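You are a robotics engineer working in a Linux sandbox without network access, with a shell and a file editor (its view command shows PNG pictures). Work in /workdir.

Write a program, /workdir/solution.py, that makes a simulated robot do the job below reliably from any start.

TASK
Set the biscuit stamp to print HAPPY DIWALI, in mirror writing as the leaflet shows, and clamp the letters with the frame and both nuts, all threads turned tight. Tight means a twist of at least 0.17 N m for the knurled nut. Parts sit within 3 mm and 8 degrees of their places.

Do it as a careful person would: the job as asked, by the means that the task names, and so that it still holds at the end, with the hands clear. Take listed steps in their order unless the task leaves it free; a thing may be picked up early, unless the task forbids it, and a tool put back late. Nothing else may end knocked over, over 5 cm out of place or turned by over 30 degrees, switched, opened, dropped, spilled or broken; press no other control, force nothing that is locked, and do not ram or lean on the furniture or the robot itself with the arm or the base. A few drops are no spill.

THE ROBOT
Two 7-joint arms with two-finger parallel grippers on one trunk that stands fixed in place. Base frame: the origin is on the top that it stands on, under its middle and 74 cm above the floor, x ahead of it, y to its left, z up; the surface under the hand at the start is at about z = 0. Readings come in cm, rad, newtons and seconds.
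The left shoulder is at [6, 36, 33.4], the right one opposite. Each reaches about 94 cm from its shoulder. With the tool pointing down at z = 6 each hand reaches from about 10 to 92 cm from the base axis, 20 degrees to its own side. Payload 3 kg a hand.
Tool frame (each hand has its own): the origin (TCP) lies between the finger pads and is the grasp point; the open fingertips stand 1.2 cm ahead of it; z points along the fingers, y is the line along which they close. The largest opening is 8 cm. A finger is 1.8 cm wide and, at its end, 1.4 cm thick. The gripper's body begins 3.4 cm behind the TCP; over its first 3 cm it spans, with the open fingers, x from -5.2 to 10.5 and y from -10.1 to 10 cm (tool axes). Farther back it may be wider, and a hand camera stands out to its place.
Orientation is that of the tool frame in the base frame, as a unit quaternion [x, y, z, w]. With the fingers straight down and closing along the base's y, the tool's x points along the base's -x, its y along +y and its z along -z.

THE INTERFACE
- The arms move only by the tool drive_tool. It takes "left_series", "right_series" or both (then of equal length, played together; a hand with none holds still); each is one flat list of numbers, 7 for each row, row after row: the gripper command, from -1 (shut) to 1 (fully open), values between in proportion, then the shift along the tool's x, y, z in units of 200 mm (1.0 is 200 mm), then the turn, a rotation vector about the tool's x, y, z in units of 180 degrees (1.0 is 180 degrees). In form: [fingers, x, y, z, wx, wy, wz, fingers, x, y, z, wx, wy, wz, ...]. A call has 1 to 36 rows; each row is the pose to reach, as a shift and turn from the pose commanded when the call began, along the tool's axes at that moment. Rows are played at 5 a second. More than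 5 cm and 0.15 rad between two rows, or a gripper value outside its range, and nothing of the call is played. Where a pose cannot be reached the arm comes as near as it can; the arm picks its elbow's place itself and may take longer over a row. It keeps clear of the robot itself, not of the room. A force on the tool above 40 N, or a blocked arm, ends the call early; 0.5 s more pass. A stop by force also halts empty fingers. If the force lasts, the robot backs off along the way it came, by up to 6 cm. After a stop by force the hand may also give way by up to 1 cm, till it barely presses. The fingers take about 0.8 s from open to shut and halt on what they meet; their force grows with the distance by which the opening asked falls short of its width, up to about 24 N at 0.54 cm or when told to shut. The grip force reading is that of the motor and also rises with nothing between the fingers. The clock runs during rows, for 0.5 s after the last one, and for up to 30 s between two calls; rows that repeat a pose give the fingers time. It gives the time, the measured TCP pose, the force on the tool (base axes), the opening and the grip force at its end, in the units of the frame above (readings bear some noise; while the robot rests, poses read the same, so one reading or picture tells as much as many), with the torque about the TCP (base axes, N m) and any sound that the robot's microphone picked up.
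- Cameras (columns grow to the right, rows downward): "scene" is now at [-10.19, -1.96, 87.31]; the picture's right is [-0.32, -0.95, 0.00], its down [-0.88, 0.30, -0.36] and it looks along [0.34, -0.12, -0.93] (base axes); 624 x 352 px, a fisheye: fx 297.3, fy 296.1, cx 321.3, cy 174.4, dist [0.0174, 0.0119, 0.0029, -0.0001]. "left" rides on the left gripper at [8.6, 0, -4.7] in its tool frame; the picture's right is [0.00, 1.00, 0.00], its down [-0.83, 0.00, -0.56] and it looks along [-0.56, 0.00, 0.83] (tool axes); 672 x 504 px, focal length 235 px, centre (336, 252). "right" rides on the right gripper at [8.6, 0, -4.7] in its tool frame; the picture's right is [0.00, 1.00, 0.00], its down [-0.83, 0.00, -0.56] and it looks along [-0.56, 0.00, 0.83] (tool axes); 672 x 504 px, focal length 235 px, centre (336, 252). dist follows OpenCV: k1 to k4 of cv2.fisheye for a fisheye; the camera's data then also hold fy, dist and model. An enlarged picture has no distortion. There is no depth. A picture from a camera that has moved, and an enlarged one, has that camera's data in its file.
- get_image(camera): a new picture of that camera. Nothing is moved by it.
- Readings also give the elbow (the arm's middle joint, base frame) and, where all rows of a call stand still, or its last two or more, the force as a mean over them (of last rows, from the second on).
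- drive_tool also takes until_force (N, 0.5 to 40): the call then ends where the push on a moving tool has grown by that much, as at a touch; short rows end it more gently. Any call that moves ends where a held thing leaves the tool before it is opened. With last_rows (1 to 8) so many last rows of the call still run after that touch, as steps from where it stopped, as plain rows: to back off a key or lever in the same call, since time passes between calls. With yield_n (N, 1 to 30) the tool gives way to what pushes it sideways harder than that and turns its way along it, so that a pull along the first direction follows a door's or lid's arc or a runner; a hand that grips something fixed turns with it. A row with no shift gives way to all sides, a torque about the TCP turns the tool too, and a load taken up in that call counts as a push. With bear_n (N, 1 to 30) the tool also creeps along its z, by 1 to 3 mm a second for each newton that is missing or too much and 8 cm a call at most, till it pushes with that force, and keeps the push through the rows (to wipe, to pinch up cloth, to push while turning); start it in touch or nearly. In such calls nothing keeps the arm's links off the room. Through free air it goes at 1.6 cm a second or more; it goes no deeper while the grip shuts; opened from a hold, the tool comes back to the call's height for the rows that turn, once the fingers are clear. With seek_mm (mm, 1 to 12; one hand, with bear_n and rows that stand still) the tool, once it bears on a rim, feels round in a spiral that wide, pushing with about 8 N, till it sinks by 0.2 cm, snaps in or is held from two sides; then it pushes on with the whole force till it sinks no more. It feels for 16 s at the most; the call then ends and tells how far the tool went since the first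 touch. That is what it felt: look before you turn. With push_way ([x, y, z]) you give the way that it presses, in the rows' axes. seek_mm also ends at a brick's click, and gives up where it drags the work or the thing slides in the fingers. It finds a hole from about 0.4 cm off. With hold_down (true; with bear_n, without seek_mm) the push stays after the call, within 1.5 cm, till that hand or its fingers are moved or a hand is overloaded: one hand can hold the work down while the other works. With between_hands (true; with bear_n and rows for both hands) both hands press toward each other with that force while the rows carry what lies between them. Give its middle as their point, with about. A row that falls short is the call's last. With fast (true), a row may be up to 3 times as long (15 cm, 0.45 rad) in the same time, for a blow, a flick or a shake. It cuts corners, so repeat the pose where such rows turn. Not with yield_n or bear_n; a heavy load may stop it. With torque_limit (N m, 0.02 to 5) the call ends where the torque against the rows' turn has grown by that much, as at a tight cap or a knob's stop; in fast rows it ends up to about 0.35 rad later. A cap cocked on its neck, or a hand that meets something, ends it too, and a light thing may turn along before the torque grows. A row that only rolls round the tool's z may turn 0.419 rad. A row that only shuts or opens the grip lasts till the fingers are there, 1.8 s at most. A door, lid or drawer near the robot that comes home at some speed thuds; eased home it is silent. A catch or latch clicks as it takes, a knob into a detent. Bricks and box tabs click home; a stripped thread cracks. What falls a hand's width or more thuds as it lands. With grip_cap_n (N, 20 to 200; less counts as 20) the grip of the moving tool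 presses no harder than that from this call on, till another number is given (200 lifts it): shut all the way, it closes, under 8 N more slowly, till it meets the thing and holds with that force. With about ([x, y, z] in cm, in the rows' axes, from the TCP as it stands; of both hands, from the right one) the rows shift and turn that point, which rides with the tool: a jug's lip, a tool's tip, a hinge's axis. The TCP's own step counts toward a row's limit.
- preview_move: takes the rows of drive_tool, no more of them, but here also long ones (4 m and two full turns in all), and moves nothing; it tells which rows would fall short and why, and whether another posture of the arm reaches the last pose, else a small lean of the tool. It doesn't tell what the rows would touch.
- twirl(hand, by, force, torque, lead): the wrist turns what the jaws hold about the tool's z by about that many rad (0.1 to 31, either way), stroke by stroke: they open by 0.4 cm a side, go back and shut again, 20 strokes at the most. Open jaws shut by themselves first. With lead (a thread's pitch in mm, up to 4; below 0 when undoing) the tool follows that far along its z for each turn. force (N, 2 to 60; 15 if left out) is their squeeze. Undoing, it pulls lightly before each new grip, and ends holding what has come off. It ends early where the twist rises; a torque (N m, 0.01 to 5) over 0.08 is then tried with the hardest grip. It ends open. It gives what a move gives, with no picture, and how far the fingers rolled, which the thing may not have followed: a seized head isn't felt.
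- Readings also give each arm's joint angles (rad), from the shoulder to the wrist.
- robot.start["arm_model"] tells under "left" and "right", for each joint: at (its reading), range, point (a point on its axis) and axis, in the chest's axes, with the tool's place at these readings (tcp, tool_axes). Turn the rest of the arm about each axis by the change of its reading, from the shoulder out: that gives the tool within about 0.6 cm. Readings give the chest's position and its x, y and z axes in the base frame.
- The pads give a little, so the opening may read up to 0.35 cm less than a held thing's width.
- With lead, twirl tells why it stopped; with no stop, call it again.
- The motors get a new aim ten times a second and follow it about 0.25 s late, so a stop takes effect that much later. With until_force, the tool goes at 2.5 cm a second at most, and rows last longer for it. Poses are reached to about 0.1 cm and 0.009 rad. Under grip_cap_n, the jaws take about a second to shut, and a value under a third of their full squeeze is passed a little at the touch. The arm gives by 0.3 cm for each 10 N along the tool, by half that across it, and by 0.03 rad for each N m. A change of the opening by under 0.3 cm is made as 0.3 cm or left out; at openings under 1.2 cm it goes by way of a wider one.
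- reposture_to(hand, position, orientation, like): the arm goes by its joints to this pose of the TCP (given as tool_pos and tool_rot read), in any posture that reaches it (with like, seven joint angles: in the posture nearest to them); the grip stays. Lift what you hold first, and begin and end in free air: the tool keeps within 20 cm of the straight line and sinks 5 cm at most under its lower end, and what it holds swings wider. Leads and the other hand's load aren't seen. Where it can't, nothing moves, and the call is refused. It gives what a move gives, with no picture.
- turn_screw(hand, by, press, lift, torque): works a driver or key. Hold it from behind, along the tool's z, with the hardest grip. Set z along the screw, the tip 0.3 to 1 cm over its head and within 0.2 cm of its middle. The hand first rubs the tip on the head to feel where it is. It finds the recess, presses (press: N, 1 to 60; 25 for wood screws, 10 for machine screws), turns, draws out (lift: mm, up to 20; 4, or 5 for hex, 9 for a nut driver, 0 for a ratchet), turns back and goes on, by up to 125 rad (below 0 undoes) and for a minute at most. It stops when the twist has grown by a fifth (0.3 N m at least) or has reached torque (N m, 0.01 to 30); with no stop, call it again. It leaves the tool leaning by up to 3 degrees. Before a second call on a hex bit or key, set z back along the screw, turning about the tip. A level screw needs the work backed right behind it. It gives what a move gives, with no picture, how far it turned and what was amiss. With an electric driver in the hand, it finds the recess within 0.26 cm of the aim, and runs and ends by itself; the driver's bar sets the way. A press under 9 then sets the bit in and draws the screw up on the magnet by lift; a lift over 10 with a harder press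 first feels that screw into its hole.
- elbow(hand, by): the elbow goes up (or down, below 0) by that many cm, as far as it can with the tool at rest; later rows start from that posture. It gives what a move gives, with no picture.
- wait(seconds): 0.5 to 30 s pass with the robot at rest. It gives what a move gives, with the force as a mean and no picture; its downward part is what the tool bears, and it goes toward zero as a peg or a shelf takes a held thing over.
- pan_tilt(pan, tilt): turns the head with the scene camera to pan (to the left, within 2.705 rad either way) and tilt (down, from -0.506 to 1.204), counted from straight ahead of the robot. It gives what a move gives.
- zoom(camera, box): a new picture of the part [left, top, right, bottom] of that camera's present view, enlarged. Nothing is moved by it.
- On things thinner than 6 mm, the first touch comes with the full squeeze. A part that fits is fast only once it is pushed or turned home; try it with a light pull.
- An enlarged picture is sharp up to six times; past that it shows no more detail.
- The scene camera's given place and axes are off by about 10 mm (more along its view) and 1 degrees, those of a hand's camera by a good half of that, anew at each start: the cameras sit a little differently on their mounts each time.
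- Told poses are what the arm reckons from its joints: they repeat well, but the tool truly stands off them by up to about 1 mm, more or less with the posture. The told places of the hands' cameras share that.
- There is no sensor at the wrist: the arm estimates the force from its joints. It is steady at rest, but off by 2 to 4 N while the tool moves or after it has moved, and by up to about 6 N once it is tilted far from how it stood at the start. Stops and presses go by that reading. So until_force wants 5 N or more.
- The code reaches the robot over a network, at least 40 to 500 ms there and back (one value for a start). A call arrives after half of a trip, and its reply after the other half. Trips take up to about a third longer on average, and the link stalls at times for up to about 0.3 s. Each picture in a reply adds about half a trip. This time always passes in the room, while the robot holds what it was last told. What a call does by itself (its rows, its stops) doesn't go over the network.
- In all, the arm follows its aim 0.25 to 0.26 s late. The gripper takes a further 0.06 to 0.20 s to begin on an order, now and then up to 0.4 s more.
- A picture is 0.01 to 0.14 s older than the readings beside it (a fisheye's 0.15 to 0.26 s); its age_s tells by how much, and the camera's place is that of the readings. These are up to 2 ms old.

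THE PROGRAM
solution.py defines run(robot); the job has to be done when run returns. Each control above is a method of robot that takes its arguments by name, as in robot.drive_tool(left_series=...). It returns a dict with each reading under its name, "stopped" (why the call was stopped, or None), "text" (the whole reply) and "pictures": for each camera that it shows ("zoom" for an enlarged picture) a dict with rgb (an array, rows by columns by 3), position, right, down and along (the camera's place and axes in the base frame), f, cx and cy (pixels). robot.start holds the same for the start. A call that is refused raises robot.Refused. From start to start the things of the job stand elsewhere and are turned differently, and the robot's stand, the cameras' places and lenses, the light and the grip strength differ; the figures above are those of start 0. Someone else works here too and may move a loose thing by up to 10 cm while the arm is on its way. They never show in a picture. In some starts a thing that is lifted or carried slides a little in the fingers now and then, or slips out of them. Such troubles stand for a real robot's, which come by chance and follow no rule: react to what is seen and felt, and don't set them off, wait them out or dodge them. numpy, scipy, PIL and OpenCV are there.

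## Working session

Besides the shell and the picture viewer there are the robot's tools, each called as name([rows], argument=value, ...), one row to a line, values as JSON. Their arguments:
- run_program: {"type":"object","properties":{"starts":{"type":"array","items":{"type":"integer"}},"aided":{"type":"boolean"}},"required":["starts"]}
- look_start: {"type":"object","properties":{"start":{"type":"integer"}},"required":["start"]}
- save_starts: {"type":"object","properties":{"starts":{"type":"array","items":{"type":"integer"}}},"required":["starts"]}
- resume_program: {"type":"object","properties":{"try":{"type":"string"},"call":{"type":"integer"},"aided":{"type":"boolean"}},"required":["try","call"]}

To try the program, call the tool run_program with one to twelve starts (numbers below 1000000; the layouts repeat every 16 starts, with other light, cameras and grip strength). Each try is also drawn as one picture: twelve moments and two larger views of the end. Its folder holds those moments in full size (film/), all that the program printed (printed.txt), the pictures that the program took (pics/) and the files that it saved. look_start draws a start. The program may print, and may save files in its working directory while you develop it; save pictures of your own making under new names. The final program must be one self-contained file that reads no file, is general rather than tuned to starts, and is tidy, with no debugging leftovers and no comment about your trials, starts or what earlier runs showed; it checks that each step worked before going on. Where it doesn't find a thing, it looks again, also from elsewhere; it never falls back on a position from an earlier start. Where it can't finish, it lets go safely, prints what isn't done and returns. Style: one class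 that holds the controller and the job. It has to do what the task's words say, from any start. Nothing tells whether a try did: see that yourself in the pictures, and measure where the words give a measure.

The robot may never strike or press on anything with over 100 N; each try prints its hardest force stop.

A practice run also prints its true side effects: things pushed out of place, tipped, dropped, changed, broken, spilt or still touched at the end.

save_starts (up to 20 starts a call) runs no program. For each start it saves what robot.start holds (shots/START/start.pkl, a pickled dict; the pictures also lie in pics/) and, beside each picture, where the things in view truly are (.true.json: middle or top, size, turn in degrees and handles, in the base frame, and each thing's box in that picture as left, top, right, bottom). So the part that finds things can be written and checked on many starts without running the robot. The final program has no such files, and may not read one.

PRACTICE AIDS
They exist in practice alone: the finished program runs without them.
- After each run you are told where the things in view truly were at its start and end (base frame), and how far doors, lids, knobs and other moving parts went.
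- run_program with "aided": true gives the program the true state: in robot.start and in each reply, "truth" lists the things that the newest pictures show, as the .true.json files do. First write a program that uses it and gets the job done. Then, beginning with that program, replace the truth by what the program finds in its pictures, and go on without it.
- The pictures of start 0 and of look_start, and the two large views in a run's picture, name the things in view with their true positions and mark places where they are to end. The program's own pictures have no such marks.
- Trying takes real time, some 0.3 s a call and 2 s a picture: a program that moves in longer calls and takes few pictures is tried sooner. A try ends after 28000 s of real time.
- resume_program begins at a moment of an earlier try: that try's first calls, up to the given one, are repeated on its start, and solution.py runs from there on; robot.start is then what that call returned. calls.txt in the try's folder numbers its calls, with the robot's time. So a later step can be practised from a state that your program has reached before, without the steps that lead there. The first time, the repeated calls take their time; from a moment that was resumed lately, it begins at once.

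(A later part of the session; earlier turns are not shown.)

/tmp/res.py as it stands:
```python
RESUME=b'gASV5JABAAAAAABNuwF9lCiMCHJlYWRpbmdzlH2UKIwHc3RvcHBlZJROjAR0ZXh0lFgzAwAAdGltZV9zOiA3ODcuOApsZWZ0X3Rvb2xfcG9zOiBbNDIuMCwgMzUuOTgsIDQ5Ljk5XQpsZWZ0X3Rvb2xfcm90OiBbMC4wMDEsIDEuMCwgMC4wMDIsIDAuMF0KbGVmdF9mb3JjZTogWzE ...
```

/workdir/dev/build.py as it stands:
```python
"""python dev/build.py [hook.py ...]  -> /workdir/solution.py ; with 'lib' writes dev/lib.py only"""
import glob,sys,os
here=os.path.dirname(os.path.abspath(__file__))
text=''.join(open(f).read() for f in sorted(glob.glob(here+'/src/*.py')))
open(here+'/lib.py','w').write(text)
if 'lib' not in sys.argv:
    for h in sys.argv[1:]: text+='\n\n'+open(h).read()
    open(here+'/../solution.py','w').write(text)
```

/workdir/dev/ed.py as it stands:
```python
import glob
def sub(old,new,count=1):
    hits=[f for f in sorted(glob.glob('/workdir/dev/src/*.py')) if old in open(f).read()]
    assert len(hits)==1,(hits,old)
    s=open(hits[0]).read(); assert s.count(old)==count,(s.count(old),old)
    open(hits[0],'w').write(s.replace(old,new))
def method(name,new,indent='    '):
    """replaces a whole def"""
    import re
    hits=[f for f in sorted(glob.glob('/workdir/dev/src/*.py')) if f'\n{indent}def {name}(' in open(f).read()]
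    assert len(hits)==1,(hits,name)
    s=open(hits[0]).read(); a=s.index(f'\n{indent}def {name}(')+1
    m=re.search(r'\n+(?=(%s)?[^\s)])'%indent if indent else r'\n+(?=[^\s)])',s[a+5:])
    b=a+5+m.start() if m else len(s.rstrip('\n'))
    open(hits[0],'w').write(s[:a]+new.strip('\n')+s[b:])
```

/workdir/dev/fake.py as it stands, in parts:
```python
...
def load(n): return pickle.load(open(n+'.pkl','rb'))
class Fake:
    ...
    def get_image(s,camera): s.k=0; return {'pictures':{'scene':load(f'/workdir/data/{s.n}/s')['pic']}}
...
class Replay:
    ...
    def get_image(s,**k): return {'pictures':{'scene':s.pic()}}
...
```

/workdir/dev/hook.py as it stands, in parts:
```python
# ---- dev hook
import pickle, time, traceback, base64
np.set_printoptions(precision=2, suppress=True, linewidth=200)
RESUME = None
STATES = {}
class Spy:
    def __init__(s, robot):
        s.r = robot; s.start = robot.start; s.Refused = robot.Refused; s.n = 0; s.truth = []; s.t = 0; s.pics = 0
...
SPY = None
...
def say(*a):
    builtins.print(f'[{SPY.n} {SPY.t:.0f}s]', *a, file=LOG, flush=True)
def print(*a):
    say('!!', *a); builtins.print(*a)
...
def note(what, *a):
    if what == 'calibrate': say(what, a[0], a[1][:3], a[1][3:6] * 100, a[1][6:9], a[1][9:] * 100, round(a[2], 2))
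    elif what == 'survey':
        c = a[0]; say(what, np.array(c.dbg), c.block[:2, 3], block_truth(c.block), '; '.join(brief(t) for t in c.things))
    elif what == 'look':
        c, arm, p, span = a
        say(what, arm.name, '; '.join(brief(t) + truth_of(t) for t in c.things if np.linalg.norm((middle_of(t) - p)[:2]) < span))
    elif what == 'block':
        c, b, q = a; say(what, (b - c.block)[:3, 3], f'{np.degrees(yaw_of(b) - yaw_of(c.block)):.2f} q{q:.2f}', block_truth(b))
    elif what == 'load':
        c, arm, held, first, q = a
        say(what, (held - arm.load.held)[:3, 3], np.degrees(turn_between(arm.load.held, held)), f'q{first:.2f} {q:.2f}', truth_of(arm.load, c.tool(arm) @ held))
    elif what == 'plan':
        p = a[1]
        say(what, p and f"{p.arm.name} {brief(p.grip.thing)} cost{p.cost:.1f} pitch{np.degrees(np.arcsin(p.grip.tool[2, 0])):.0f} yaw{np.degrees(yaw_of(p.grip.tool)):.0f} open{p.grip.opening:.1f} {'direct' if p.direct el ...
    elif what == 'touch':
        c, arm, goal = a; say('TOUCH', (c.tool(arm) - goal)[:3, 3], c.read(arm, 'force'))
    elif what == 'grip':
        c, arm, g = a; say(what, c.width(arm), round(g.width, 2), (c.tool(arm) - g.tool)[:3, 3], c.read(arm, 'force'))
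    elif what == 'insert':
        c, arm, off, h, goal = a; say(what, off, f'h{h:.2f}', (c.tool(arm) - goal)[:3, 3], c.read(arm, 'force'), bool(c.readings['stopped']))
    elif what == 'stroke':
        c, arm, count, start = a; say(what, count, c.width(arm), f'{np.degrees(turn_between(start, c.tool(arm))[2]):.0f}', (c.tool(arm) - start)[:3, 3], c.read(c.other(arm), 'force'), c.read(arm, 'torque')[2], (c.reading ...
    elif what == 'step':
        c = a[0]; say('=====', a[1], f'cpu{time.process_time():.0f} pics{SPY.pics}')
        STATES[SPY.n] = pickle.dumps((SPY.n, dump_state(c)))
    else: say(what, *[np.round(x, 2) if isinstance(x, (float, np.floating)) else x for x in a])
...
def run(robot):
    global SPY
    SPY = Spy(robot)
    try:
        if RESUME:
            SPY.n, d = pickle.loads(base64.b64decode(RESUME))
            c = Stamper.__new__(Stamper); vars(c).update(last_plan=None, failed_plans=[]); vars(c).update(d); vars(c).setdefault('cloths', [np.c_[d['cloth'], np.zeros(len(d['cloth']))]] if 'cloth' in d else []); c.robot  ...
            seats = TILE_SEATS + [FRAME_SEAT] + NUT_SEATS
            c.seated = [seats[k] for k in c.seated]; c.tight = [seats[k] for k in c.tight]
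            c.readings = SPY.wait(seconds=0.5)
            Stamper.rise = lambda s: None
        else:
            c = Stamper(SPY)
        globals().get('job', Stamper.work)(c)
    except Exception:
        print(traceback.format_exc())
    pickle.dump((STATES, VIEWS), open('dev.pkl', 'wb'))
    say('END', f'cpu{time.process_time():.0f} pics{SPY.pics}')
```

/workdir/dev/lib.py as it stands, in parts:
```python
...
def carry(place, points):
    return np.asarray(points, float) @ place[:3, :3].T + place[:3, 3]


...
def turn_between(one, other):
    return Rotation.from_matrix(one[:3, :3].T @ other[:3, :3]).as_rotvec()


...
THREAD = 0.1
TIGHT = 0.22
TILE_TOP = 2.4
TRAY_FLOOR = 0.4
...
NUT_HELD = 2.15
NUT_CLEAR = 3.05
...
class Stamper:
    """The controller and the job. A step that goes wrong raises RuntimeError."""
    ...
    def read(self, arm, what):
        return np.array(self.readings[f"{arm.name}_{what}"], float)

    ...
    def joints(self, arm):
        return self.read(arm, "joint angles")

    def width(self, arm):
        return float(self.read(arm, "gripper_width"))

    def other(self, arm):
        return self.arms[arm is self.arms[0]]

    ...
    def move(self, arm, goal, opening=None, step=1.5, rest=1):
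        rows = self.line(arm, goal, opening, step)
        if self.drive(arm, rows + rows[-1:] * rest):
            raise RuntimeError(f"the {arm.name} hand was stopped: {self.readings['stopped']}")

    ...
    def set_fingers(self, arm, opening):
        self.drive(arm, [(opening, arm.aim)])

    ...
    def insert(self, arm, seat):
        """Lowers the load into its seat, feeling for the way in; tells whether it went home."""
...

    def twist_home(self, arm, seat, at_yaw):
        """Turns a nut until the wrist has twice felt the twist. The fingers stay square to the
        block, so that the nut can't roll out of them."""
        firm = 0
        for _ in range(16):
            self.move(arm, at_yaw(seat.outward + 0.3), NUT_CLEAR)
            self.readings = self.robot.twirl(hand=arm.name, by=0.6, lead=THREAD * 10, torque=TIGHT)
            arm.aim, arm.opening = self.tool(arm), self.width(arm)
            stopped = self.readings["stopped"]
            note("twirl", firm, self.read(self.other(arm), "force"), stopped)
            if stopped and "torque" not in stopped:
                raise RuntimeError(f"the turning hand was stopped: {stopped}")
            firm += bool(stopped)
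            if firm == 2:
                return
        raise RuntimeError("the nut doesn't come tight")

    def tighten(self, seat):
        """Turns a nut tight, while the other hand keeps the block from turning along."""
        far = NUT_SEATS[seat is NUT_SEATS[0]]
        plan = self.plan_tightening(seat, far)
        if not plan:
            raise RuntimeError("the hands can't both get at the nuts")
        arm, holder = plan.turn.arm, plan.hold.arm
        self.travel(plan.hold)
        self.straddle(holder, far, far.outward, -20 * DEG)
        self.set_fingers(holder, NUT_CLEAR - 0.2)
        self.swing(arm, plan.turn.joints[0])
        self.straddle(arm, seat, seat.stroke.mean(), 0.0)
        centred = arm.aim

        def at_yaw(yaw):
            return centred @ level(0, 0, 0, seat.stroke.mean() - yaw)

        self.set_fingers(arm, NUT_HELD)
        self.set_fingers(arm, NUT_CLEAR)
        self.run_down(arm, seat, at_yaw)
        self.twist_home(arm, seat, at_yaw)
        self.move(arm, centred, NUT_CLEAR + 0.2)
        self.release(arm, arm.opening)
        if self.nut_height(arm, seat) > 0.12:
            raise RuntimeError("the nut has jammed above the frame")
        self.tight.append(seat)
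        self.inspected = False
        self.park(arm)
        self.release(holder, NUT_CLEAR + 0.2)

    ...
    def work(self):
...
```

```bash
cd /workdir
cat > dev/resume.py <<'E'
"""python dev/resume.py RUN:CALL ... [hooks.py] : builds a solution that goes on from saved states"""
import sys,os,base64,pickle,re,zlib
states=[]
for a in sys.argv[1:]:
    if ':' not in a: continue
    run,call=a.split(':'); call=int(call)
    states.append(base64.b64encode(zlib.compress(pickle.load(open(f'/workdir/runs/{run}/dev.pkl','rb'))[0][call])))
    ref=sum(int(m)<=call for m in re.findall(r'\[(\d+) \d+s\] REFUSED',open(f'/workdir/runs/{run}/log.txt').read()))
    print(run,'resume at call',call-ref)
open('/tmp/res.py','w').write('RESUME=%r\n'%states)
os.system('python /workdir/dev/build.py /workdir/dev/hook.py /tmp/res.py '+' '.join(a for a in sys.argv[1:] if ':' not in a))
E
python - <<'E'
import re
p='/workdir/dev/hook.py'
s=open(p).read()
s=s.replace("import pickle, time, traceback, base64","import pickle, time, traceback, base64, zlib")
s=s.replace("SPY.n, d = pickle.loads(base64.b64decode(RESUME))","SPY.n, d = min((pickle.loads(zlib.decompress(base64.b64decode(r))) for r in RESUME), key=lambda e: sum(abs(np.subtract(e[1]['readings'][k], robot.start[k])).sum() for k in ('left_tool_pos', 'right_tool_pos', 'time_s')))")
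open(p,'w').write(s)
import sys; sys.path.insert(0,'/workdir/dev')
from ed import *
method('twist_home','''    def twist(self, holder, seat):
        """The twist on a nut in N m, from what the hand that steadies the block has to bear."""
        lever = (self.tool(holder)[:3, 3] - carry(self.block, seat.place[:3, 3])) / 100
        return -(np.cross(lever, self.read(holder, "force")) + self.read(holder, "torque"))[2]

    def twist_home(self, arm, seat, at_yaw, idle):
        """Turns a nut with the hardest grip until the twist is ample, or is tight and grows no more."""
        holder, firm = self.other(arm), 0
        sweep = [at_yaw(seat.outward + yaw) for yaw in np.linspace(0.4, -0.3, 6)]
        for _ in range(20):
            self.move(arm, sweep[0], NUT_CLEAR)
            self.set_fingers(arm, 0.0)
            if self.width(arm) < NUT_HELD:
                raise RuntimeError("the turning hand has lost the nut")
            peak = 0
            for tool in sweep[1:]:
                self.move(arm, tool, rest=4)
                peak = max(peak, self.twist(holder, seat) - idle)
                note("twist", self, arm, self.twist(holder, seat) - idle)
                if peak > AMPLE:
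                    break
            self.set_fingers(arm, NUT_CLEAR)
            note("stroke", self, arm, self.twist(holder, seat) - idle)
            firm += peak > TIGHT
            if peak > AMPLE or firm == 3:
                return
        raise RuntimeError("the nut doesn't come tight")
''')
sub('''        self.set_fingers(holder, NUT_CLEAR - 0.2)
        self.swing''','''        self.readings = self.robot.wait(seconds=1.5)
        idle = self.twist(holder, seat)
        self.set_fingers(holder, NUT_CLEAR - 0.2)
        self.swing''')
sub("self.twist_home(arm, seat, at_yaw)","self.twist_home(arm, seat, at_yaw, idle)")
sub("TIGHT = 0.22","TIGHT = 0.2\nAMPLE = 0.32")
s=open(p).read()
s=re.sub(r"    elif what == 'stroke':\n.*\n","""    elif what == 'twist':
        c, arm, t = a; TW.append(f"{t:.2f}/{c.read(arm, 'torque')[2]:.2f}")
    elif what == 'stroke':
        c, arm, t = a
        tr = ''
        if TRACE:
            SPY.get_image(camera=arm.name)
            tr = ' '.join(f"{x['centre'][:2]}{x['yaw']:.0f}" for x in SPY.truth if 'nut' in x['name'] or 'block' in x['name'])
        say(what, *TW, f'after {t:.2f}', tr); TW.clear()
""",s)
s=s.replace("STATES = {}","STATES = {}\nTW = []\nTRACE = False")
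open(p,'w').write(s)
E
cat > /tmp/jobB.py <<'E'
TRACE = True
AMPLE = 9
E
python dev/resume.py 030_start13:540 030_start10:394 030_start11:429 /tmp/jobB.py
```

```text
030_start13 resume at call 523
030_start10 resume at call 394
030_start11 resume at call 429
```

resume_program(try="030_start13", call=523, aided=true)

```text
start 13: the program ran to its end; ended at 2427 s after 925 calls; force stops 0; side effects: none; picture: runs/032_start13/film.png
truly, at the start (base frame, cm): stamp block middle [31.8, 0.2, 1.9], turned -90.0 degrees; letter h tile middle [34.6, 29.3, 1.6], turned -90.0 degrees; letter p tile middle [13.1, 13.1, 1.2], turned 11.0 degrees; letter d tile middle [43.9, 19.0, 1.6], turned -98.0 degrees; letter i tile middle [16.9, 10.4, 1.2], turned -143.0 degrees; letter w tile middle [20.1, -23.9, 0.8], turned -2.0 degrees; letter a tile middle [34.6, 24.1, 1.6], turned -90.0 degrees; letter l tile middle [16.8, -29.8, 1.2], turned -70.0 degrees; letter i tile middle [42.1, 9.5, 1.2], turned 80.0 degrees; teal frame middle [39.8, -23.8, 2.3], turned -90.0 degrees; knurled nut middle [24.7, -14.7, 0.9], turned 159.0 degrees; letter e tile middle [40.8, 29.3, 1.6], turned -90.0 degrees; letter tray middle [34.6, 24.1, 0.7], turned -90.0 degrees; stamp leaflet middle [57.4, 1.9, 13.3], turned -90.0 degrees; napkin middle [26.5, 49.3, 2.0], its own corners [[27.4, 50.7, 0.1], [16.8, 43.7, 0.3], [16.5, 53.3, 0.8], [26.9, 46.8, 5.4]], 19% lying open; frame tray middle [33.8, -23.8, 0.8], turned -90.0 degrees
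truly, at the end (base frame, cm): stamp block middle [32.2, 0.2, 1.9], turned -96.0 degrees; letter h tile middle [34.0, -3.5, 3.0], turned -96.0 degrees; letter a tile middle [30.1, 1.4, 3.0], turned -96.0 degrees; letter p tile middle [34.4, 0.0, 3.0], turned -96.0 degrees; letter p tile middle [34.6, 1.8, 3.0], turned -96.0 degrees; letter y tile middle [34.7, 3.5, 3.0], turned -96.0 degrees; letter d tile middle [29.5, -3.9, 3.0], turned -96.0 degrees; letter i tile middle [29.7, -2.2, 3.0], turned -96.0 degrees; letter w tile middle [29.9, -0.4, 3.0], turned -96.0 degrees; letter a tile middle [34.2, -1.7, 3.0], turned -96.0 degrees; letter l tile middle [30.3, 3.1, 3.0], turned -96.0 degrees; letter i tile middle [30.4, 4.8, 3.0], turned -96.0 degrees; teal frame middle [32.1, 0.2, 3.1], turned -96.0 degrees; knurled nut middle [32.9, 7.4, 3.3], turned -178.0 degrees; knurled nut middle [31.4, -6.9, 3.3], turned 162.0 degrees
While tightening a nut: the nut doesn't come tight.
While tightening a nut: the nut doesn't come tight.
While tightening a nut: the nut doesn't come tight.
The stamp is set and clamped.
```

resume_program(try="030_start11", call=429, aided=true)

```text
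start 11: the program ran to its end; ended at 1868 s after 830 calls; force stops 0; side effects: none; picture: runs/033_start11/film.png
truly, at the start (base frame, cm): stamp block middle [36.8, -4.8, 1.9], turned -90.0 degrees; letter a tile middle [46.9, 27.1, 1.6], turned -5.0 degrees; letter p tile middle [23.0, 8.0, 1.2], turned -157.0 degrees; letter p tile middle [40.5, 21.8, 1.6], turned -124.0 degrees; letter y tile middle [36.0, -26.6, 1.6], turned -90.0 degrees; letter d tile middle [29.5, -13.4, 1.2], turned -13.0 degrees; letter w tile middle [48.4, -10.9, 1.2], turned -112.0 degrees; letter a tile middle [38.8, 17.7, 1.6], turned 0.0 degrees; letter l tile middle [23.6, -41.1, 1.2], turned 171.0 degrees; teal frame middle [48.5, -39.0, 2.1], turned -179.0 degrees; knurled nut middle [26.8, -4.4, 0.5], turned 17.0 degrees; knurled nut middle [36.9, -38.0, 0.9], turned 117.0 degrees; letter t tile middle [36.0, -31.0, 1.6], turned -90.0 degrees; frame tray middle [38.8, -28.8, 0.8], turned -90.0 degrees; stamp leaflet middle [62.5, -5.9, 13.3], turned -92.0 degrees; letter tray middle [38.8, 17.7, 0.7], turned 0.0 degrees
truly, at the end (base frame, cm): stamp block middle [36.6, -4.9, 1.9], turned -90.0 degrees; letter h tile middle [38.8, -8.5, 3.0], turned -90.0 degrees; letter a tile middle [34.4, -4.0, 3.0], turned -90.0 degrees; letter p tile middle [38.8, -3.1, 3.0], turned -90.0 degrees; letter p tile middle [38.8, -4.9, 3.0], turned -90.0 degrees; letter y tile middle [38.8, -1.4, 3.0], turned -90.0 degrees; letter d tile middle [34.4, -9.3, 3.0], turned -90.0 degrees; letter i tile middle [26.2, -0.2, 1.2], turned 120.0 degrees; letter w tile middle [34.3, -5.8, 3.0], turned -90.0 degrees; letter a tile middle [38.7, -6.7, 3.0], turned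 -90.0 degrees; letter l tile middle [34.4, -2.3, 3.0], turned -90.0 degrees; letter i tile middle [34.3, -7.6, 3.0], turned 90.0 degrees; teal frame middle [36.6, -5.0, 3.1], turned -90.0 degrees; knurled nut middle [36.6, -12.1, 3.3], turned -92.0 degrees; knurled nut middle [36.6, 2.3, 3.3], turned 77.0 degrees
While placing the I tile: the I tile didn't go into its place.
While placing the I tile: the I tile didn't go into its place.
While placing the I tile: the I tile didn't go into its place.
While placing the I tile: the I tile didn't go into its place.
While placing the I tile: the I tile didn't go into its place.
While placing the I tile: the I tile didn't go into its place.
Not done: placing the I tile.
```

```bash
cd /workdir; for r in runs/03[23]_*; do echo $r; grep "stroke\|!!\|=====" $r/log.txt | cut -c1-220; done
```

```text
runs/032_start13
[541 777s] ===== raising the hands cpu1 pics0
[541 777s] ===== tightening a nut cpu1 pics0
[582 931s] stroke 0.04/-0.09 0.16/-0.19 0.13/-0.24 0.14/-0.18 0.11/-0.05 after 0.09 [31.8, 0.4]-92 [32.0, 7.6]-164 [31.6, -6.8]162
[591 945s] stroke 0.02/-0.14 0.01/-0.13 0.13/-0.02 0.14/0.08 0.07/-0.06 after 0.05 [31.8, 0.4]-91 [31.9, 7.6]-164 [31.6, -6.8]163
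[600 960s] stroke 0.04/-0.36 0.00/-0.19 0.05/-0.11 0.07/0.09 0.07/-0.04 after 0.07 [31.8, 0.4]-92 [32.0, 7.6]-165 [31.6, -6.8]162
[609 974s] stroke -0.00/-0.25 0.03/-0.13 0.03/0.15 0.10/-0.04 0.09/-0.07 after 0.06 [31.8, 0.4]-92 [32.0, 7.6]-166 [31.6, -6.8]162
[618 988s] stroke 0.00/-0.08 0.03/-0.29 0.02/0.04 0.03/-0.05 0.03/-0.07 after -0.01 [31.8, 0.4]-92 [32.0, 7.6]-166 [31.6, -6.8]162
[627 1002s] stroke -0.05/-0.10 -0.06/-0.11 -0.04/-0.07 0.12/-0.12 0.05/-0.24 after 0.04 [31.8, 0.4]-92 [32.0, 7.6]-166 [31.6, -6.7]162
[636 1017s] stroke 0.04/-0.02 0.00/-0.29 -0.03/-0.19 0.02/0.05 0.04/-0.02 after 0.00 [31.8, 0.5]-91 [31.9, 7.7]-167 [31.6, -6.7]163
[645 1032s] stroke -0.06/-0.19 -0.08/-0.30 -0.06/-0.06 0.07/-0.05 -0.00/-0.02 after -0.02 [31.8, 0.5]-92 [32.0, 7.7]-167 [31.6, -6.7]162
[654 1046s] stroke -0.04/-0.06 -0.03/-0.13 -0.03/0.05 0.01/0.11 0.00/-0.16 after 0.01 [31.8, 0.5]-92 [32.0, 7.6]-168 [31.6, -6.7]162
[663 1061s] stroke -0.05/-0.06 -0.04/-0.03 -0.04/-0.21 -0.01/-0.13 -0.03/-0.39 after -0.06 [31.8, 0.4]-92 [32.0, 7.6]-168 [31.6, -6.8]162
[672 1076s] stroke -0.06/-0.18 -0.07/-0.04 -0.08/-0.09 0.04/0.14 -0.04/-0.01 after -0.06 [31.8, 0.4]-91 [32.0, 7.6]-168 [31.6, -6.8]163
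[681 1090s] stroke -0.10/-0.07 -0.10/0.10 -0.11/0.00 0.01/-0.06 0.01/-0.04 after -0.08 [31.8, 0.4]-92 [32.0, 7.6]-168 [31.6, -6.8]163
[690 1104s] stroke -0.05/0.11 -0.12/-0.06 -0.16/-0.04 -0.07/0.17 -0.05/-0.13 after -0.08 [31.8, 0.4]-91 [31.9, 7.6]-169 [31.6, -6.8]163
[699 1119s] stroke -0.11/-0.01 -0.15/0.05 -0.16/-0.23 0.03/-0.02 -0.09/-0.09 after -0.11 [31.8, 0.3]-91 [32.0, 7.5]-169 [31.6, -6.9]163
[708 1133s] stroke -0.05/-0.01 -0.07/-0.06 -0.16/-0.25 0.01/-0.05 0.00/-0.10 after -0.12 [31.8, 0.3]-91 [32.0, 7.5]-170 [31.6, -6.9]163
[717 1147s] stroke -0.06/-0.01 -0.08/-0.28 -0.15/-0.17 0.02/0.05 -0.04/-0.06 after -0.11 [31.7, 0.3]-91 [31.9, 7.5]-170 [31.6, -6.9]163
[726 1162s] stroke -0.01/0.01 -0.13/-0.06 -0.19/-0.34 0.00/-0.06 -0.03/-0.06 after -0.12 [31.8, 0.3]-92 [32.0, 7.5]-170 [31.6, -6.9]163
[735 1176s] stroke -0.01/-0.14 -0.06/0.07 -0.11/-0.05 -0.06/0.15 -0.01/0.01 after -0.09 [31.8, 0.3]-91 [31.9, 7.5]-171 [31.6, -6.9]163
[744 1191s] stroke 0.00/-0.07 -0.05/-0.26 -0.13/-0.11 -0.00/0.11 -0.02/-0.24 after -0.05 [31.7, 0.2]-91 [31.9, 7.4]-171 [31.6, -7.0]163
[753 1206s] stroke 0.01/0.13 -0.02/-0.16 -0.13/-0.30 -0.07/0.01 0.02/-0.06 after -0.05 [31.7, 0.2]-91 [31.9, 7.4]-171 [31.6, -7.0]163
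[753 1206s] !! While tightening a nut: the nut doesn't come tight.
[753 1206s] ===== sorting things out cpu2 pics24
[771 1227s] ===== tightening a nut cpu4 pics34
[796 1269s] stroke 0.21/0.05 0.13/-0.24 -0.04/-0.10 0.27/0.08 0.19/-0.06 after 0.07 [31.7, 0.1]-93 [32.0, 7.3]-173 [31.3, -7.1]162
[805 1283s] stroke 0.18/-0.01 0.09/-0.13 0.03/-0.17 0.10/-0.03 0.12/-0.27 after 0.07 [31.7, 0.1]-93 [32.0, 7.3]-173 [31.3, -7.1]162
[814 1298s] stroke 0.14/-0.01 0.08/-0.07 0.01/-0.19 0.20/-0.23 0.17/0.00 after 0.11 [31.7, 0.1]-93 [32.0, 7.3]-174 [31.3, -7.1]162
[823 1312s] stroke 0.16/0.12 0.13/-0.12 0.07/-0.19 0.06/-0.03 0.12/-0.08 after 0.10 [31.7, 0.1]-93 [32.0, 7.3]-174 [31.3, -7.1]162
[832 1326s] stroke 0.19/0.05 0.06/-0.10 0.03/0.01 0.16/0.08 0.16/-0.15 after 0.13 [31.7, 0.1]-93 [32.0, 7.3]-174 [31.3, -7.1]162
[841 1341s] stroke 0.15/-0.19 0.16/-0.16 0.10/-0.34 0.06/-0.20 0.13/-0.09 after 0.10 [31.7, 0.0]-93 [32.0, 7.2]-174 [31.3, -7.2]162
[850 1355s] stroke 0.20/-0.03 0.19/0.11 0.08/-0.20 0.07/-0.10 0.18/-0.08 after 0.12 [31.6, 0.0]-92 [31.9, 7.2]-175 [31.3, -7.2]162
[859 1369s] stroke 0.18/0.11 0.17/0.01 0.07/-0.31 0.10/-0.19 0.17/-0.25 after 0.13 [31.7, 0.0]-93 [32.0, 7.2]-175 [31.3, -7.2]162
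[868 1384s] stroke 0.18/0.06 0.18/-0.09 0.04/-0.16 0.13/0.11 0.15/-0.17 after 0.13 [31.6, -0.1]-92 [32.0, 7.1]-175 [31.3, -7.3]162
[877 1398s] stroke 0.20/0.13 0.16/0.05 0.11/0.00 0.09/-0.16 0.10/-0.20 after 0.12 [31.6, -0.1]-92 [31.9, 7.1]-175 [31.3, -7.3]162
[886 1410s] ===== tightening a nut cpu5 pics48
[928 1576s] stroke 0.08/0.15 0.09/0.14 0.07/0.05 0.07/0.05 0.12/0.31 after 0.03 [31.8, -0.1]-93 [32.2, 7.0]-176 [31.4, -7.3]178
[937 1591s] stroke 0.04/0.02 0.15/0.26 0.11/0.21 0.01/0.05 0.10/0.18 after 0.08 [31.8, -0.1]-94 [32.2, 7.1]-176 [31.3, -7.3]177
[946 1606s] stroke -0.04/0.08 0.08/0.16 0.10/0.11 0.02/0.06 0.02/0.11 after 0.03 [31.8, -0.1]-94 [32.2, 7.1]-176 [31.3, -7.3]176
[955 1620s] stroke -0.00/0.15 0.09/0.10 0.11/0.09 0.09/-0.05 0.04/-0.04 after 0.05 [31.8, 0.0]-93 [32.2, 7.1]-176 [31.4, -7.2]176
[964 1634s] stroke -0.02/-0.05 0.08/0.03 0.06/0.05 0.06/0.00 0.02/0.09 after 0.03 [31.8, 0.0]-93 [32.2, 7.2]-176 [31.4, -7.2]176
[973 1649s] stroke 0.00/-0.01 0.12/0.23 0.18/0.09 0.13/0.07 0.11/0.17 after 0.07 [31.8, 0.0]-93 [32.2, 7.2]-176 [31.4, -7.2]176
[982 1664s] stroke 0.00/0.00 0.03/0.19 0.03/0.00 0.09/-0.05 0.03/0.04 after 0.05 [31.8, 0.0]-93 [32.2, 7.2]-176 [31.4, -7.2]175
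[991 1678s] stroke -0.00/-0.12 0.21/0.22 0.18/0.14 0.14/0.03 0.12/0.09 after 0.07 [31.8, 0.0]-93 [32.2, 7.2]-176 [31.4, -7.2]175
[1000 1694s] stroke 0.06/-0.06 0.14/0.22 0.15/0.10 0.12/-0.03 0.10/0.06 after 0.08 [31.8, 0.1]-93 [32.2, 7.3]-176 [31.4, -7.1]175
[1009 1709s] stroke -0.04/-0.15 0.09/0.14 0.14/0.02 0.08/-0.05 0.05/0.05 after 0.09 [31.8, 0.0]-93 [32.2, 7.2]-176 [31.4, -7.2]174
[1018 1724s] stroke 0.02/-0.15 0.14/0.12 0.17/-0.03 0.07/0.02 0.11/-0.06 after 0.11 [31.8, 0.0]-93 [32.2, 7.2]-176 [31.4, -7.2]174
[1027 1739s] stroke 0.01/0.00 0.07/0.11 0.08/0.01 0.11/0.04 0.08/0.05 after 0.10 [31.8, 0.0]-93 [32.2, 7.2]-176 [31.4, -7.2]174
[1036 1753s] stroke 0.01/-0.02 0.12/0.20 0.11/0.14 0.02/-0.02 -0.04/-0.04 after -0.01 [31.8, 0.0]-93 [32.2, 7.2]-176 [31.4, -7.2]174
[1045 1768s] stroke -0.03/-0.04 0.15/0.24 0.13/0.17 0.06/0.01 0.05/-0.12 after 0.01 [31.8, 0.0]-93 [32.2, 7.2]-176 [31.4, -7.2]173
[1054 1782s] stroke -0.02/0.01 0.07/0.10 0.12/0.12 0.07/0.06 0.05/-0.05 after 0.04 [31.8, 0.0]-93 [32.2, 7.2]-176 [31.4, -7.2]173
[1063 1797s] stroke -0.05/-0.23 0.03/0.03 0.08/0.09 0.07/0.00 0.02/0.03 after 0.04 [31.8, 0.0]-93 [32.2, 7.2]-176 [31.4, -7.2]173
[1072 1811s] stroke -0.07/0.03 -0.02/0.06 0.04/0.20 0.02/0.01 -0.07/-0.13 after -0.06 [31.8, 0.0]-93 [32.2, 7.2]-176 [31.4, -7.2]173
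[1081 1825s] stroke -0.07/0.02 0.09/0.12 0.12/0.15 0.06/0.07 -0.01/-0.14 after -0.02 [31.8, 0.0]-93 [32.2, 7.1]-176 [31.4, -7.2]172
[1090 1840s] stroke -0.09/-0.06 -0.03/0.09 0.01/-0.02 0.04/-0.02 -0.01/-0.05 after 0.01 [31.8, 0.0]-93 [32.2, 7.1]-176 [31.4, -7.2]172
[1099 1854s] stroke -0.07/-0.10 0.09/0.03 0.11/0.09 0.06/-0.10 -0.02/-0.08 after -0.04 [31.8, 0.0]-93 [32.2, 7.2]-176 [31.4, -7.2]171
[1099 1854s] !! While tightening a nut: the nut doesn't come tight.
[1099 1854s] ===== sorting things out cpu7 pics72
[1117 1875s] ===== tightening a nut cpu10 pics82
[1142 1915s] stroke -0.10/-0.06 -0.01/0.08 0.06/0.08 0.07/0.02 0.04/0.04 after -0.01 [32.0, 0.0]-95 [32.6, 7.1]-177 [31.3, -7.2]170
[1151 1930s] stroke -0.02/-0.05 -0.02/0.09 -0.00/0.15 -0.03/0.04 -0.11/-0.09 after -0.13 [32.0, -0.1]-95 [32.6, 7.1]-177 [31.4, -7.2]170
[1160 1946s] stroke -0.11/-0.04 -0.03/0.06 0.13/0.07 0.02/0.05 0.00/-0.01 after -0.05 [32.0, 0.1]-95 [32.6, 7.3]-177 [31.4, -7.1]169
[1169 1960s] stroke -0.04/-0.04 -0.04/0.08 0.10/0.15 0.09/0.05 0.01/-0.02 after -0.00 [32.0, 0.1]-95 [32.6, 7.3]-177 [31.3, -7.1]169
[1178 1974s] stroke -0.01/0.07 -0.05/0.07 -0.01/-0.02 0.03/0.00 -0.10/0.04 after -0.11 [32.0, 0.1]-95 [32.6, 7.3]-177 [31.4, -7.1]169
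[1187 1988s] stroke -0.12/0.07 -0.09/0.11 0.03/0.19 0.05/0.16 -0.03/0.03 after -0.02 [32.0, 0.1]-95 [32.6, 7.3]-177 [31.4, -7.1]169
[1196 2002s] stroke -0.04/0.00 -0.05/0.05 0.00/0.13 0.03/0.00 -0.06/-0.02 after -0.06 [32.0, 0.1]-95 [32.6, 7.3]-177 [31.4, -7.0]169
[1205 2017s] stroke -0.10/-0.07 -0.09/0.08 0.03/0.09 0.04/0.01 -0.01/-0.01 after -0.00 [32.0, 0.1]-95 [32.6, 7.3]-177 [31.3, -7.0]168
[1214 2031s] stroke 0.01/0.12 -0.04/0.15 0.06/0.02 0.06/0.06 0.01/-0.05 after 0.02 [32.0, 0.2]-95 [32.6, 7.3]-177 [31.4, -7.0]168
[1223 2045s] stroke -0.07/0.02 -0.06/0.13 0.12/0.16 0.10/0.08 0.08/-0.05 after -0.01 [32.0, 0.2]-95 [32.6, 7.3]-177 [31.4, -7.0]168
[1232 2059s] stroke -0.12/0.00 -0.07/0.13 0.09/0.18 -0.04/0.06 -0.06/0.07 after -0.07 [32.0, 0.1]-95 [32.6, 7.3]-177 [31.4, -7.1]168
[1241 2074s] stroke -0.07/-0.02 -0.09/-0.04 0.06/0.21 0.06/0.07 0.05/0.00 after 0.01 [32.0, 0.1]-95 [32.6, 7.3]-177 [31.4, -7.1]167
[1250 2088s] stroke -0.13/0.21 -0.09/-0.01 -0.02/0.03 0.02/0.13 -0.06/-0.01 after -0.04 [32.0, 0.1]-95 [32.6, 7.3]-177 [31.4, -7.1]167
[1259 2102s] stroke -0.14/0.10 -0.08/0.18 -0.02/0.21 -0.02/0.09 -0.03/0.01 after -0.01 [32.0, 0.1]-95 [32.6, 7.3]-177 [31.4, -7.1]167
[1268 2117s] stroke -0.09/0.06 -0.08/-0.07 0.11/0.16 0.11/0.15 0.03/-0.08 after 0.01 [32.0, 0.1]-95 [32.6, 7.3]-177 [31.4, -7.1]167
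[1277 2132s] stroke -0.06/0.00 -0.05/0.05 0.08/0.23 0.05/0.13 0.08/-0.04 after 0.05 [32.0, 0.1]-95 [32.6, 7.3]-177 [31.4, -7.1]167
[1286 2146s] stroke -0.07/-0.01 -0.09/0.04 0.10/0.16 0.11/0.01 -0.01/0.06 after 0.03 [32.0, 0.1]-95 [32.6, 7.3]-177 [31.4, -7.0]166
[1295 2161s] stroke -0.05/0.10 -0.03/-0.10 0.06/0.31 -0.03/0.06 -0.05/0.03 after -0.07 [32.0, 0.2]-95 [32.6, 7.3]-177 [31.4, -7.0]166
[1304 2175s] stroke -0.11/0.11 -0.09/0.03 0.07/0.22 0.09/0.17 0.03/0.15 after 0.05 [32.0, 0.2]-95 [32.6, 7.4]-177 [31.4, -7.0]166
[1313 2189s] stroke -0.11/0.15 -0.12/0.04 0.03/0.20 0.10/0.16 0.05/0.07 after -0.03 [32.0, 0.2]-95 [32.6, 7.4]-177 [31.4, -6.9]166
[1313 2189s] !! While tightening a nut: the nut doesn't come tight.
[1313 2189s] ===== sorting things out cpu11 pics105
[1328 2203s] ===== tightening a nut cpu14 pics114
[1352 2244s] stroke -0.02/0.14 -0.07/0.05 0.13/0.18 0.09/0.18 0.08/-0.01 after 0.03 [32.2, 0.2]-96 [32.9, 7.4]-179 [31.4, -6.9]164
[1361 2259s] stroke 0.06/0.08 0.03/0.03 0.09/0.19 0.16/0.13 0.11/0.03 after 0.12 [32.2, 0.2]-96 [32.9, 7.4]-178 [31.4, -6.9]164
[1370 2274s] stroke 0.04/0.04 0.04/-0.04 0.14/0.24 0.11/0.03 0.13/0.07 after 0.08 [32.2, 0.3]-96 [32.9, 7.4]-178 [31.4, -6.9]164
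[1379 2288s] stroke 0.06/0.16 0.05/-0.04 0.16/0.20 0.19/0.08 0.16/0.00 after 0.12 [32.2, 0.3]-96 [33.0, 7.4]-178 [31.4, -6.9]163
[1388 2302s] stroke 0.06/0.09 0.06/-0.02 0.12/0.26 0.05/0.06 0.10/0.02 after 0.09 [32.2, 0.3]-96 [32.9, 7.5]-178 [31.4, -6.9]163
[1397 2319s] stroke 0.07/0.01 0.03/-0.07 0.13/0.07 0.22/0.08 0.08/0.01 after 0.07 [32.2, 0.3]-96 [32.9, 7.5]-178 [31.4, -6.8]163
[1406 2333s] stroke 0.09/0.02 0.00/-0.09 0.15/0.12 0.18/-0.03 0.19/0.02 after 0.14 [32.2, 0.3]-96 [32.9, 7.5]-178 [31.4, -6.9]163
[1415 2347s] stroke 0.07/0.01 0.03/-0.02 0.15/0.14 0.17/0.07 0.12/-0.07 after 0.09 [32.2, 0.3]-96 [32.9, 7.5]-178 [31.4, -6.8]163
[1424 2362s] stroke 0.06/0.01 0.10/-0.10 0.16/0.26 0.23/0.22 0.15/0.02 after 0.09 [32.2, 0.3]-96 [32.9, 7.5]-178 [31.4, -6.9]163
[1433 2376s] stroke 0.03/0.15 0.06/0.07 0.13/0.16 0.19/0.15 0.12/0.01 after 0.05 [32.2, 0.3]-96 [32.9, 7.4]-178 [31.4, -6.9]162
[1442 2390s] stroke 0.03/0.09 0.02/-0.02 0.07/0.11 0.20/0.15 0.14/0.09 after 0.12 [32.2, 0.3]-96 [32.9, 7.4]-178 [31.4, -6.9]162
[1451 2404s] stroke 0.05/0.11 0.08/0.05 0.23/0.08 0.20/0.10 0.19/-0.06 after 0.18 [32.2, 0.2]-96 [32.9, 7.4]-178 [31.4, -6.9]162
[1460 2417s] ===== checking the stamp cpu15 pics130
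[1464 2424s] ===== taking the hands away cpu15 pics131
[1465 2427s] ===== taking the hands away cpu15 pics131
[1465 2427s] ===== taking the hands away cpu15 pics131
[1465 2427s] !! The stamp is set and clamped.
runs/033_start11
[430 607s] ===== raising the hands cpu1 pics0
[430 607s] ===== tightening a nut cpu1 pics0
[470 759s] stroke 0.25/0.10 0.37/0.32 0.47/0.39 0.51/0.19 0.27/0.04 after 0.13 [36.6, -5.1]-90 [36.5, -12.3]-93 [36.6, 2.1]78
[479 773s] stroke 0.35/0.27 0.16/0.18 0.35/0.43 0.40/0.22 0.31/0.16 after 0.06 [36.5, -5.2]-90 [36.5, -12.4]-93 [36.6, 2.0]77
[488 788s] stroke 0.31/0.30 0.19/-0.10 0.30/0.16 0.45/0.28 0.23/-0.01 after 0.13 [36.6, -5.2]-90 [36.5, -12.4]-93 [36.6, 2.0]76
[497 799s] ===== tightening a nut cpu2 pics8
[539 960s] stroke 0.25/0.39 0.35/0.28 0.38/0.18 0.04/-0.05 0.38/0.42 after 0.12 [36.6, -5.0]-91 [36.5, -12.2]-89 [36.7, 2.2]76
[548 974s] stroke 0.35/0.28 0.42/0.59 0.40/0.37 0.19/0.12 0.24/0.21 after 0.15 [36.6, -5.0]-90 [36.6, -12.2]-92 [36.7, 2.2]76
[557 989s] stroke 0.08/0.16 0.36/0.58 0.39/0.61 0.30/0.30 0.24/0.29 after 0.12 [36.6, -4.9]-90 [36.6, -12.1]-93 [36.7, 2.3]76
[566 1001s] ===== checking the stamp cpu3 pics16
[578 1022s] ===== placing the I tile cpu4 pics19
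[685 1153s] !! While placing the I tile: the I tile didn't go into its place.
[685 1153s] ===== sorting things out cpu9 pics35
[704 1174s] ===== placing the I tile cpu12 pics45
[797 1291s] !! While placing the I tile: the I tile didn't go into its place.
[797 1291s] ===== sorting things out cpu13 pics51
[816 1315s] ===== placing the I tile cpu15 pics61
[908 1431s] !! While placing the I tile: the I tile didn't go into its place.
[908 1431s] ===== sorting things out cpu17 pics67
[927 1452s] ===== placing the I tile cpu20 pics77
[1023 1572s] !! While placing the I tile: the I tile didn't go into its place.
[1023 1572s] ===== sorting things out cpu22 pics84
[1042 1593s] ===== placing the I tile cpu24 pics94
[1135 1711s] !! While placing the I tile: the I tile didn't go into its place.
[1135 1711s] ===== sorting things out cpu26 pics100
[1154 1735s] ===== placing the I tile cpu28 pics110
[1246 1846s] !! While placing the I tile: the I tile didn't go into its place.
[1246 1846s] ===== taking the hands away cpu29 pics116
[1248 1850s] ===== taking the hands away cpu29 pics116
[1256 1862s] ===== taking the hands away cpu29 pics117
[1259 1868s] !! Not done: placing the I tile.
```

```bash
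cd /workdir
cat > /tmp/jobA.py <<'E'
def tr(c, arm):
    SPY.get_image(camera=arm.name)
    return ' '.join(f"{x['yaw']:.0f}" for x in SPY.truth if 'nut' in x['name'] or 'block' in x['name'])
def twist_home(self, arm, seat, at_yaw, idle):
    say(self.readings[arm.name + '_tool_rot'], self.readings[arm.name + '_joint angles'], tr(self, arm))
    sweep = [at_yaw(seat.outward + yaw) for yaw in np.linspace(0.4, -0.3, 8)]
    for grip in (NUT_CLEAR, NUT_CLEAR, 0.0, 0.0, NUT_CLEAR, 0.0):
        self.move(arm, sweep[0], NUT_CLEAR)
        self.set_fingers(arm, grip)
        L, J, H, M = [], [], [], []
        for tool in sweep[1:]:
            self.move(arm, tool, rest=2)
            L.append(turn_between(self.tool(arm), tool)[2] / 0.03); J.append(self.joints(arm)[6]); H.append(self.twist(self.other(arm), seat) - idle); M.append(self.read(arm, 'torque')[2])
        self.set_fingers(arm, NUT_CLEAR)
        say(grip, 'lag', np.array(L), 'open', round(turn_between(self.tool(arm), tool)[2] / 0.03, 2), 'hold', np.array(H), 'Mz', np.array(M), tr(self, arm))
    raise SystemExit
Stamper.twist_home = twist_home
def job(c):
    try: c.work()
    except SystemExit: pass
E
python dev/resume.py 030_start13:540 /tmp/jobA.py
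```

```text
030_start13 resume at call 523
```

resume_program(try="030_start13", call=523, aided=true)

```text
start 13: the program ran to its end; ended at 1003 s after 100 calls; force stops 0; side effects: stamp nut is still touched; picture: runs/034_start13/film.png
truly, at the start (base frame, cm): stamp block middle [31.8, 0.2, 1.9], turned -90.0 degrees; letter h tile middle [34.6, 29.3, 1.6], turned -90.0 degrees; letter p tile middle [13.1, 13.1, 1.2], turned 11.0 degrees; letter d tile middle [43.9, 19.0, 1.6], turned -98.0 degrees; letter i tile middle [16.9, 10.4, 1.2], turned -143.0 degrees; letter w tile middle [20.1, -23.9, 0.8], turned -2.0 degrees; letter a tile middle [34.6, 24.1, 1.6], turned -90.0 degrees; letter l tile middle [16.8, -29.8, 1.2], turned -70.0 degrees; letter i tile middle [42.1, 9.5, 1.2], turned 80.0 degrees; teal frame middle [39.8, -23.8, 2.3], turned -90.0 degrees; knurled nut middle [24.7, -14.7, 0.9], turned 159.0 degrees; letter e tile middle [40.8, 29.3, 1.6], turned -90.0 degrees; letter tray middle [34.6, 24.1, 0.7], turned -90.0 degrees; stamp leaflet middle [57.4, 1.9, 13.3], turned -90.0 degrees; napkin middle [26.5, 49.3, 2.0], its own corners [[27.4, 50.7, 0.1], [16.8, 43.7, 0.3], [16.5, 53.3, 0.8], [26.9, 46.8, 5.4]], 19% lying open; frame tray middle [33.8, -23.8, 0.8], turned -90.0 degrees
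truly, at the end (base frame, cm): stamp block middle [31.8, 0.4, 1.9], turned -92.0 degrees; letter h tile middle [33.9, -3.2, 3.0], turned -92.0 degrees; letter a tile middle [29.7, 1.4, 3.0], turned -92.0 degrees; letter p tile middle [34.0, 0.3, 3.0], turned -92.0 degrees; letter p tile middle [34.1, 2.1, 3.0], turned -92.0 degrees; letter y tile middle [34.1, 3.8, 3.0], turned -92.0 degrees; letter d tile middle [29.5, -3.9, 3.0], turned -92.0 degrees; letter i tile middle [29.5, -2.1, 3.0], turned -93.0 degrees; letter w tile middle [29.6, -0.4, 3.0], turned -92.0 degrees; letter a tile middle [33.9, -1.4, 3.0], turned -92.0 degrees; letter l tile middle [29.7, 3.1, 3.0], turned -92.0 degrees; letter i tile middle [29.8, 4.9, 3.0], turned -92.0 degrees; teal frame middle [31.8, 0.4, 3.1], turned -92.0 degrees; knurled nut middle [32.1, 7.6, 3.3], turned -164.0 degrees; knurled nut middle [31.5, -6.8, 3.9], turned 162.0 degrees; letter tray middle [34.6, 24.1, 0.7], turned -90.0 degrees
```

```bash
cd /workdir; tail -9 runs/034_start13/log.txt | cut -c1-300
```

```text
[573 916s] seen nut [-0.   -0.01 -0.56] 0.72
[574 916s] [0.781, 0.625, -0.001, 0.0] [1.089, 0.271, -0.185, 2.728, 0.335, 0.159, -1.213] -92 -87 162
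[585 930s] 3.05 lag [ 0.1   0.02 -0.06  0.02 -0.04  0.07  0.03] open 0.03 hold [-0.14 -0.14 -0.14 -0.18 -0.14 -0.15 -0.17] Mz [-0.1  -0.09 -0.07 -0.18 -0.13 -0.14 -0.12] -92 -87 162
[596 945s] 3.05 lag [ 0.19  0.2   0.04 -0.07 -0.04  0.03  0.03] open 0.03 hold [-0.17 -0.15 -0.17 -0.15 -0.15 -0.15 -0.17] Mz [-0.01 -0.16 -0.03 -0.11 -0.02  0.   -0.08] -92 -87 162
[607 960s] 0.0 lag [ 0.05  0.06  0.13  0.02  0.05  0.03 -0.02] open -0.02 hold [-0.15 -0.15 -0.18 -0.17 -0.15 -0.14 -0.18] Mz [-0.35 -0.23 -0.31 -0.22 -0.21 -0.15 -0.16] -92 -125 162
[618 974s] 0.0 lag [-0.14  0.02 -0.06  0.02  0.05  0.03  0.18] open -0.11 hold [-0.17 -0.17 -0.18 -0.17 -0.18 -0.09 -0.09] Mz [-0.1  -0.28 -0.14 -0.05 -0.18 -0.17 -0.15] -92 -153 162
[629 988s] 3.05 lag [ 0.05 -0.03  0.13  0.02  0.05  0.03  0.03] open 0.03 hold [-0.11 -0.13 -0.15 -0.13 -0.12 -0.15 -0.15] Mz [-0.26 -0.26 -0.23 -0.03 -0.16  0.11  0.05] -92 -153 162
[640 1003s] 0.0 lag [0.05 0.06 0.09 0.35 0.24 0.03 0.13] open 0.13 hold [-0.16 -0.13 -0.11 -0.06  0.02  0.02 -0.02] Mz [-0.18 -0.06 -0.06 -0.08 -0.04 -0.06 -0.03] -92 -164 162
[640 1003s] END cpu1 pics11
```

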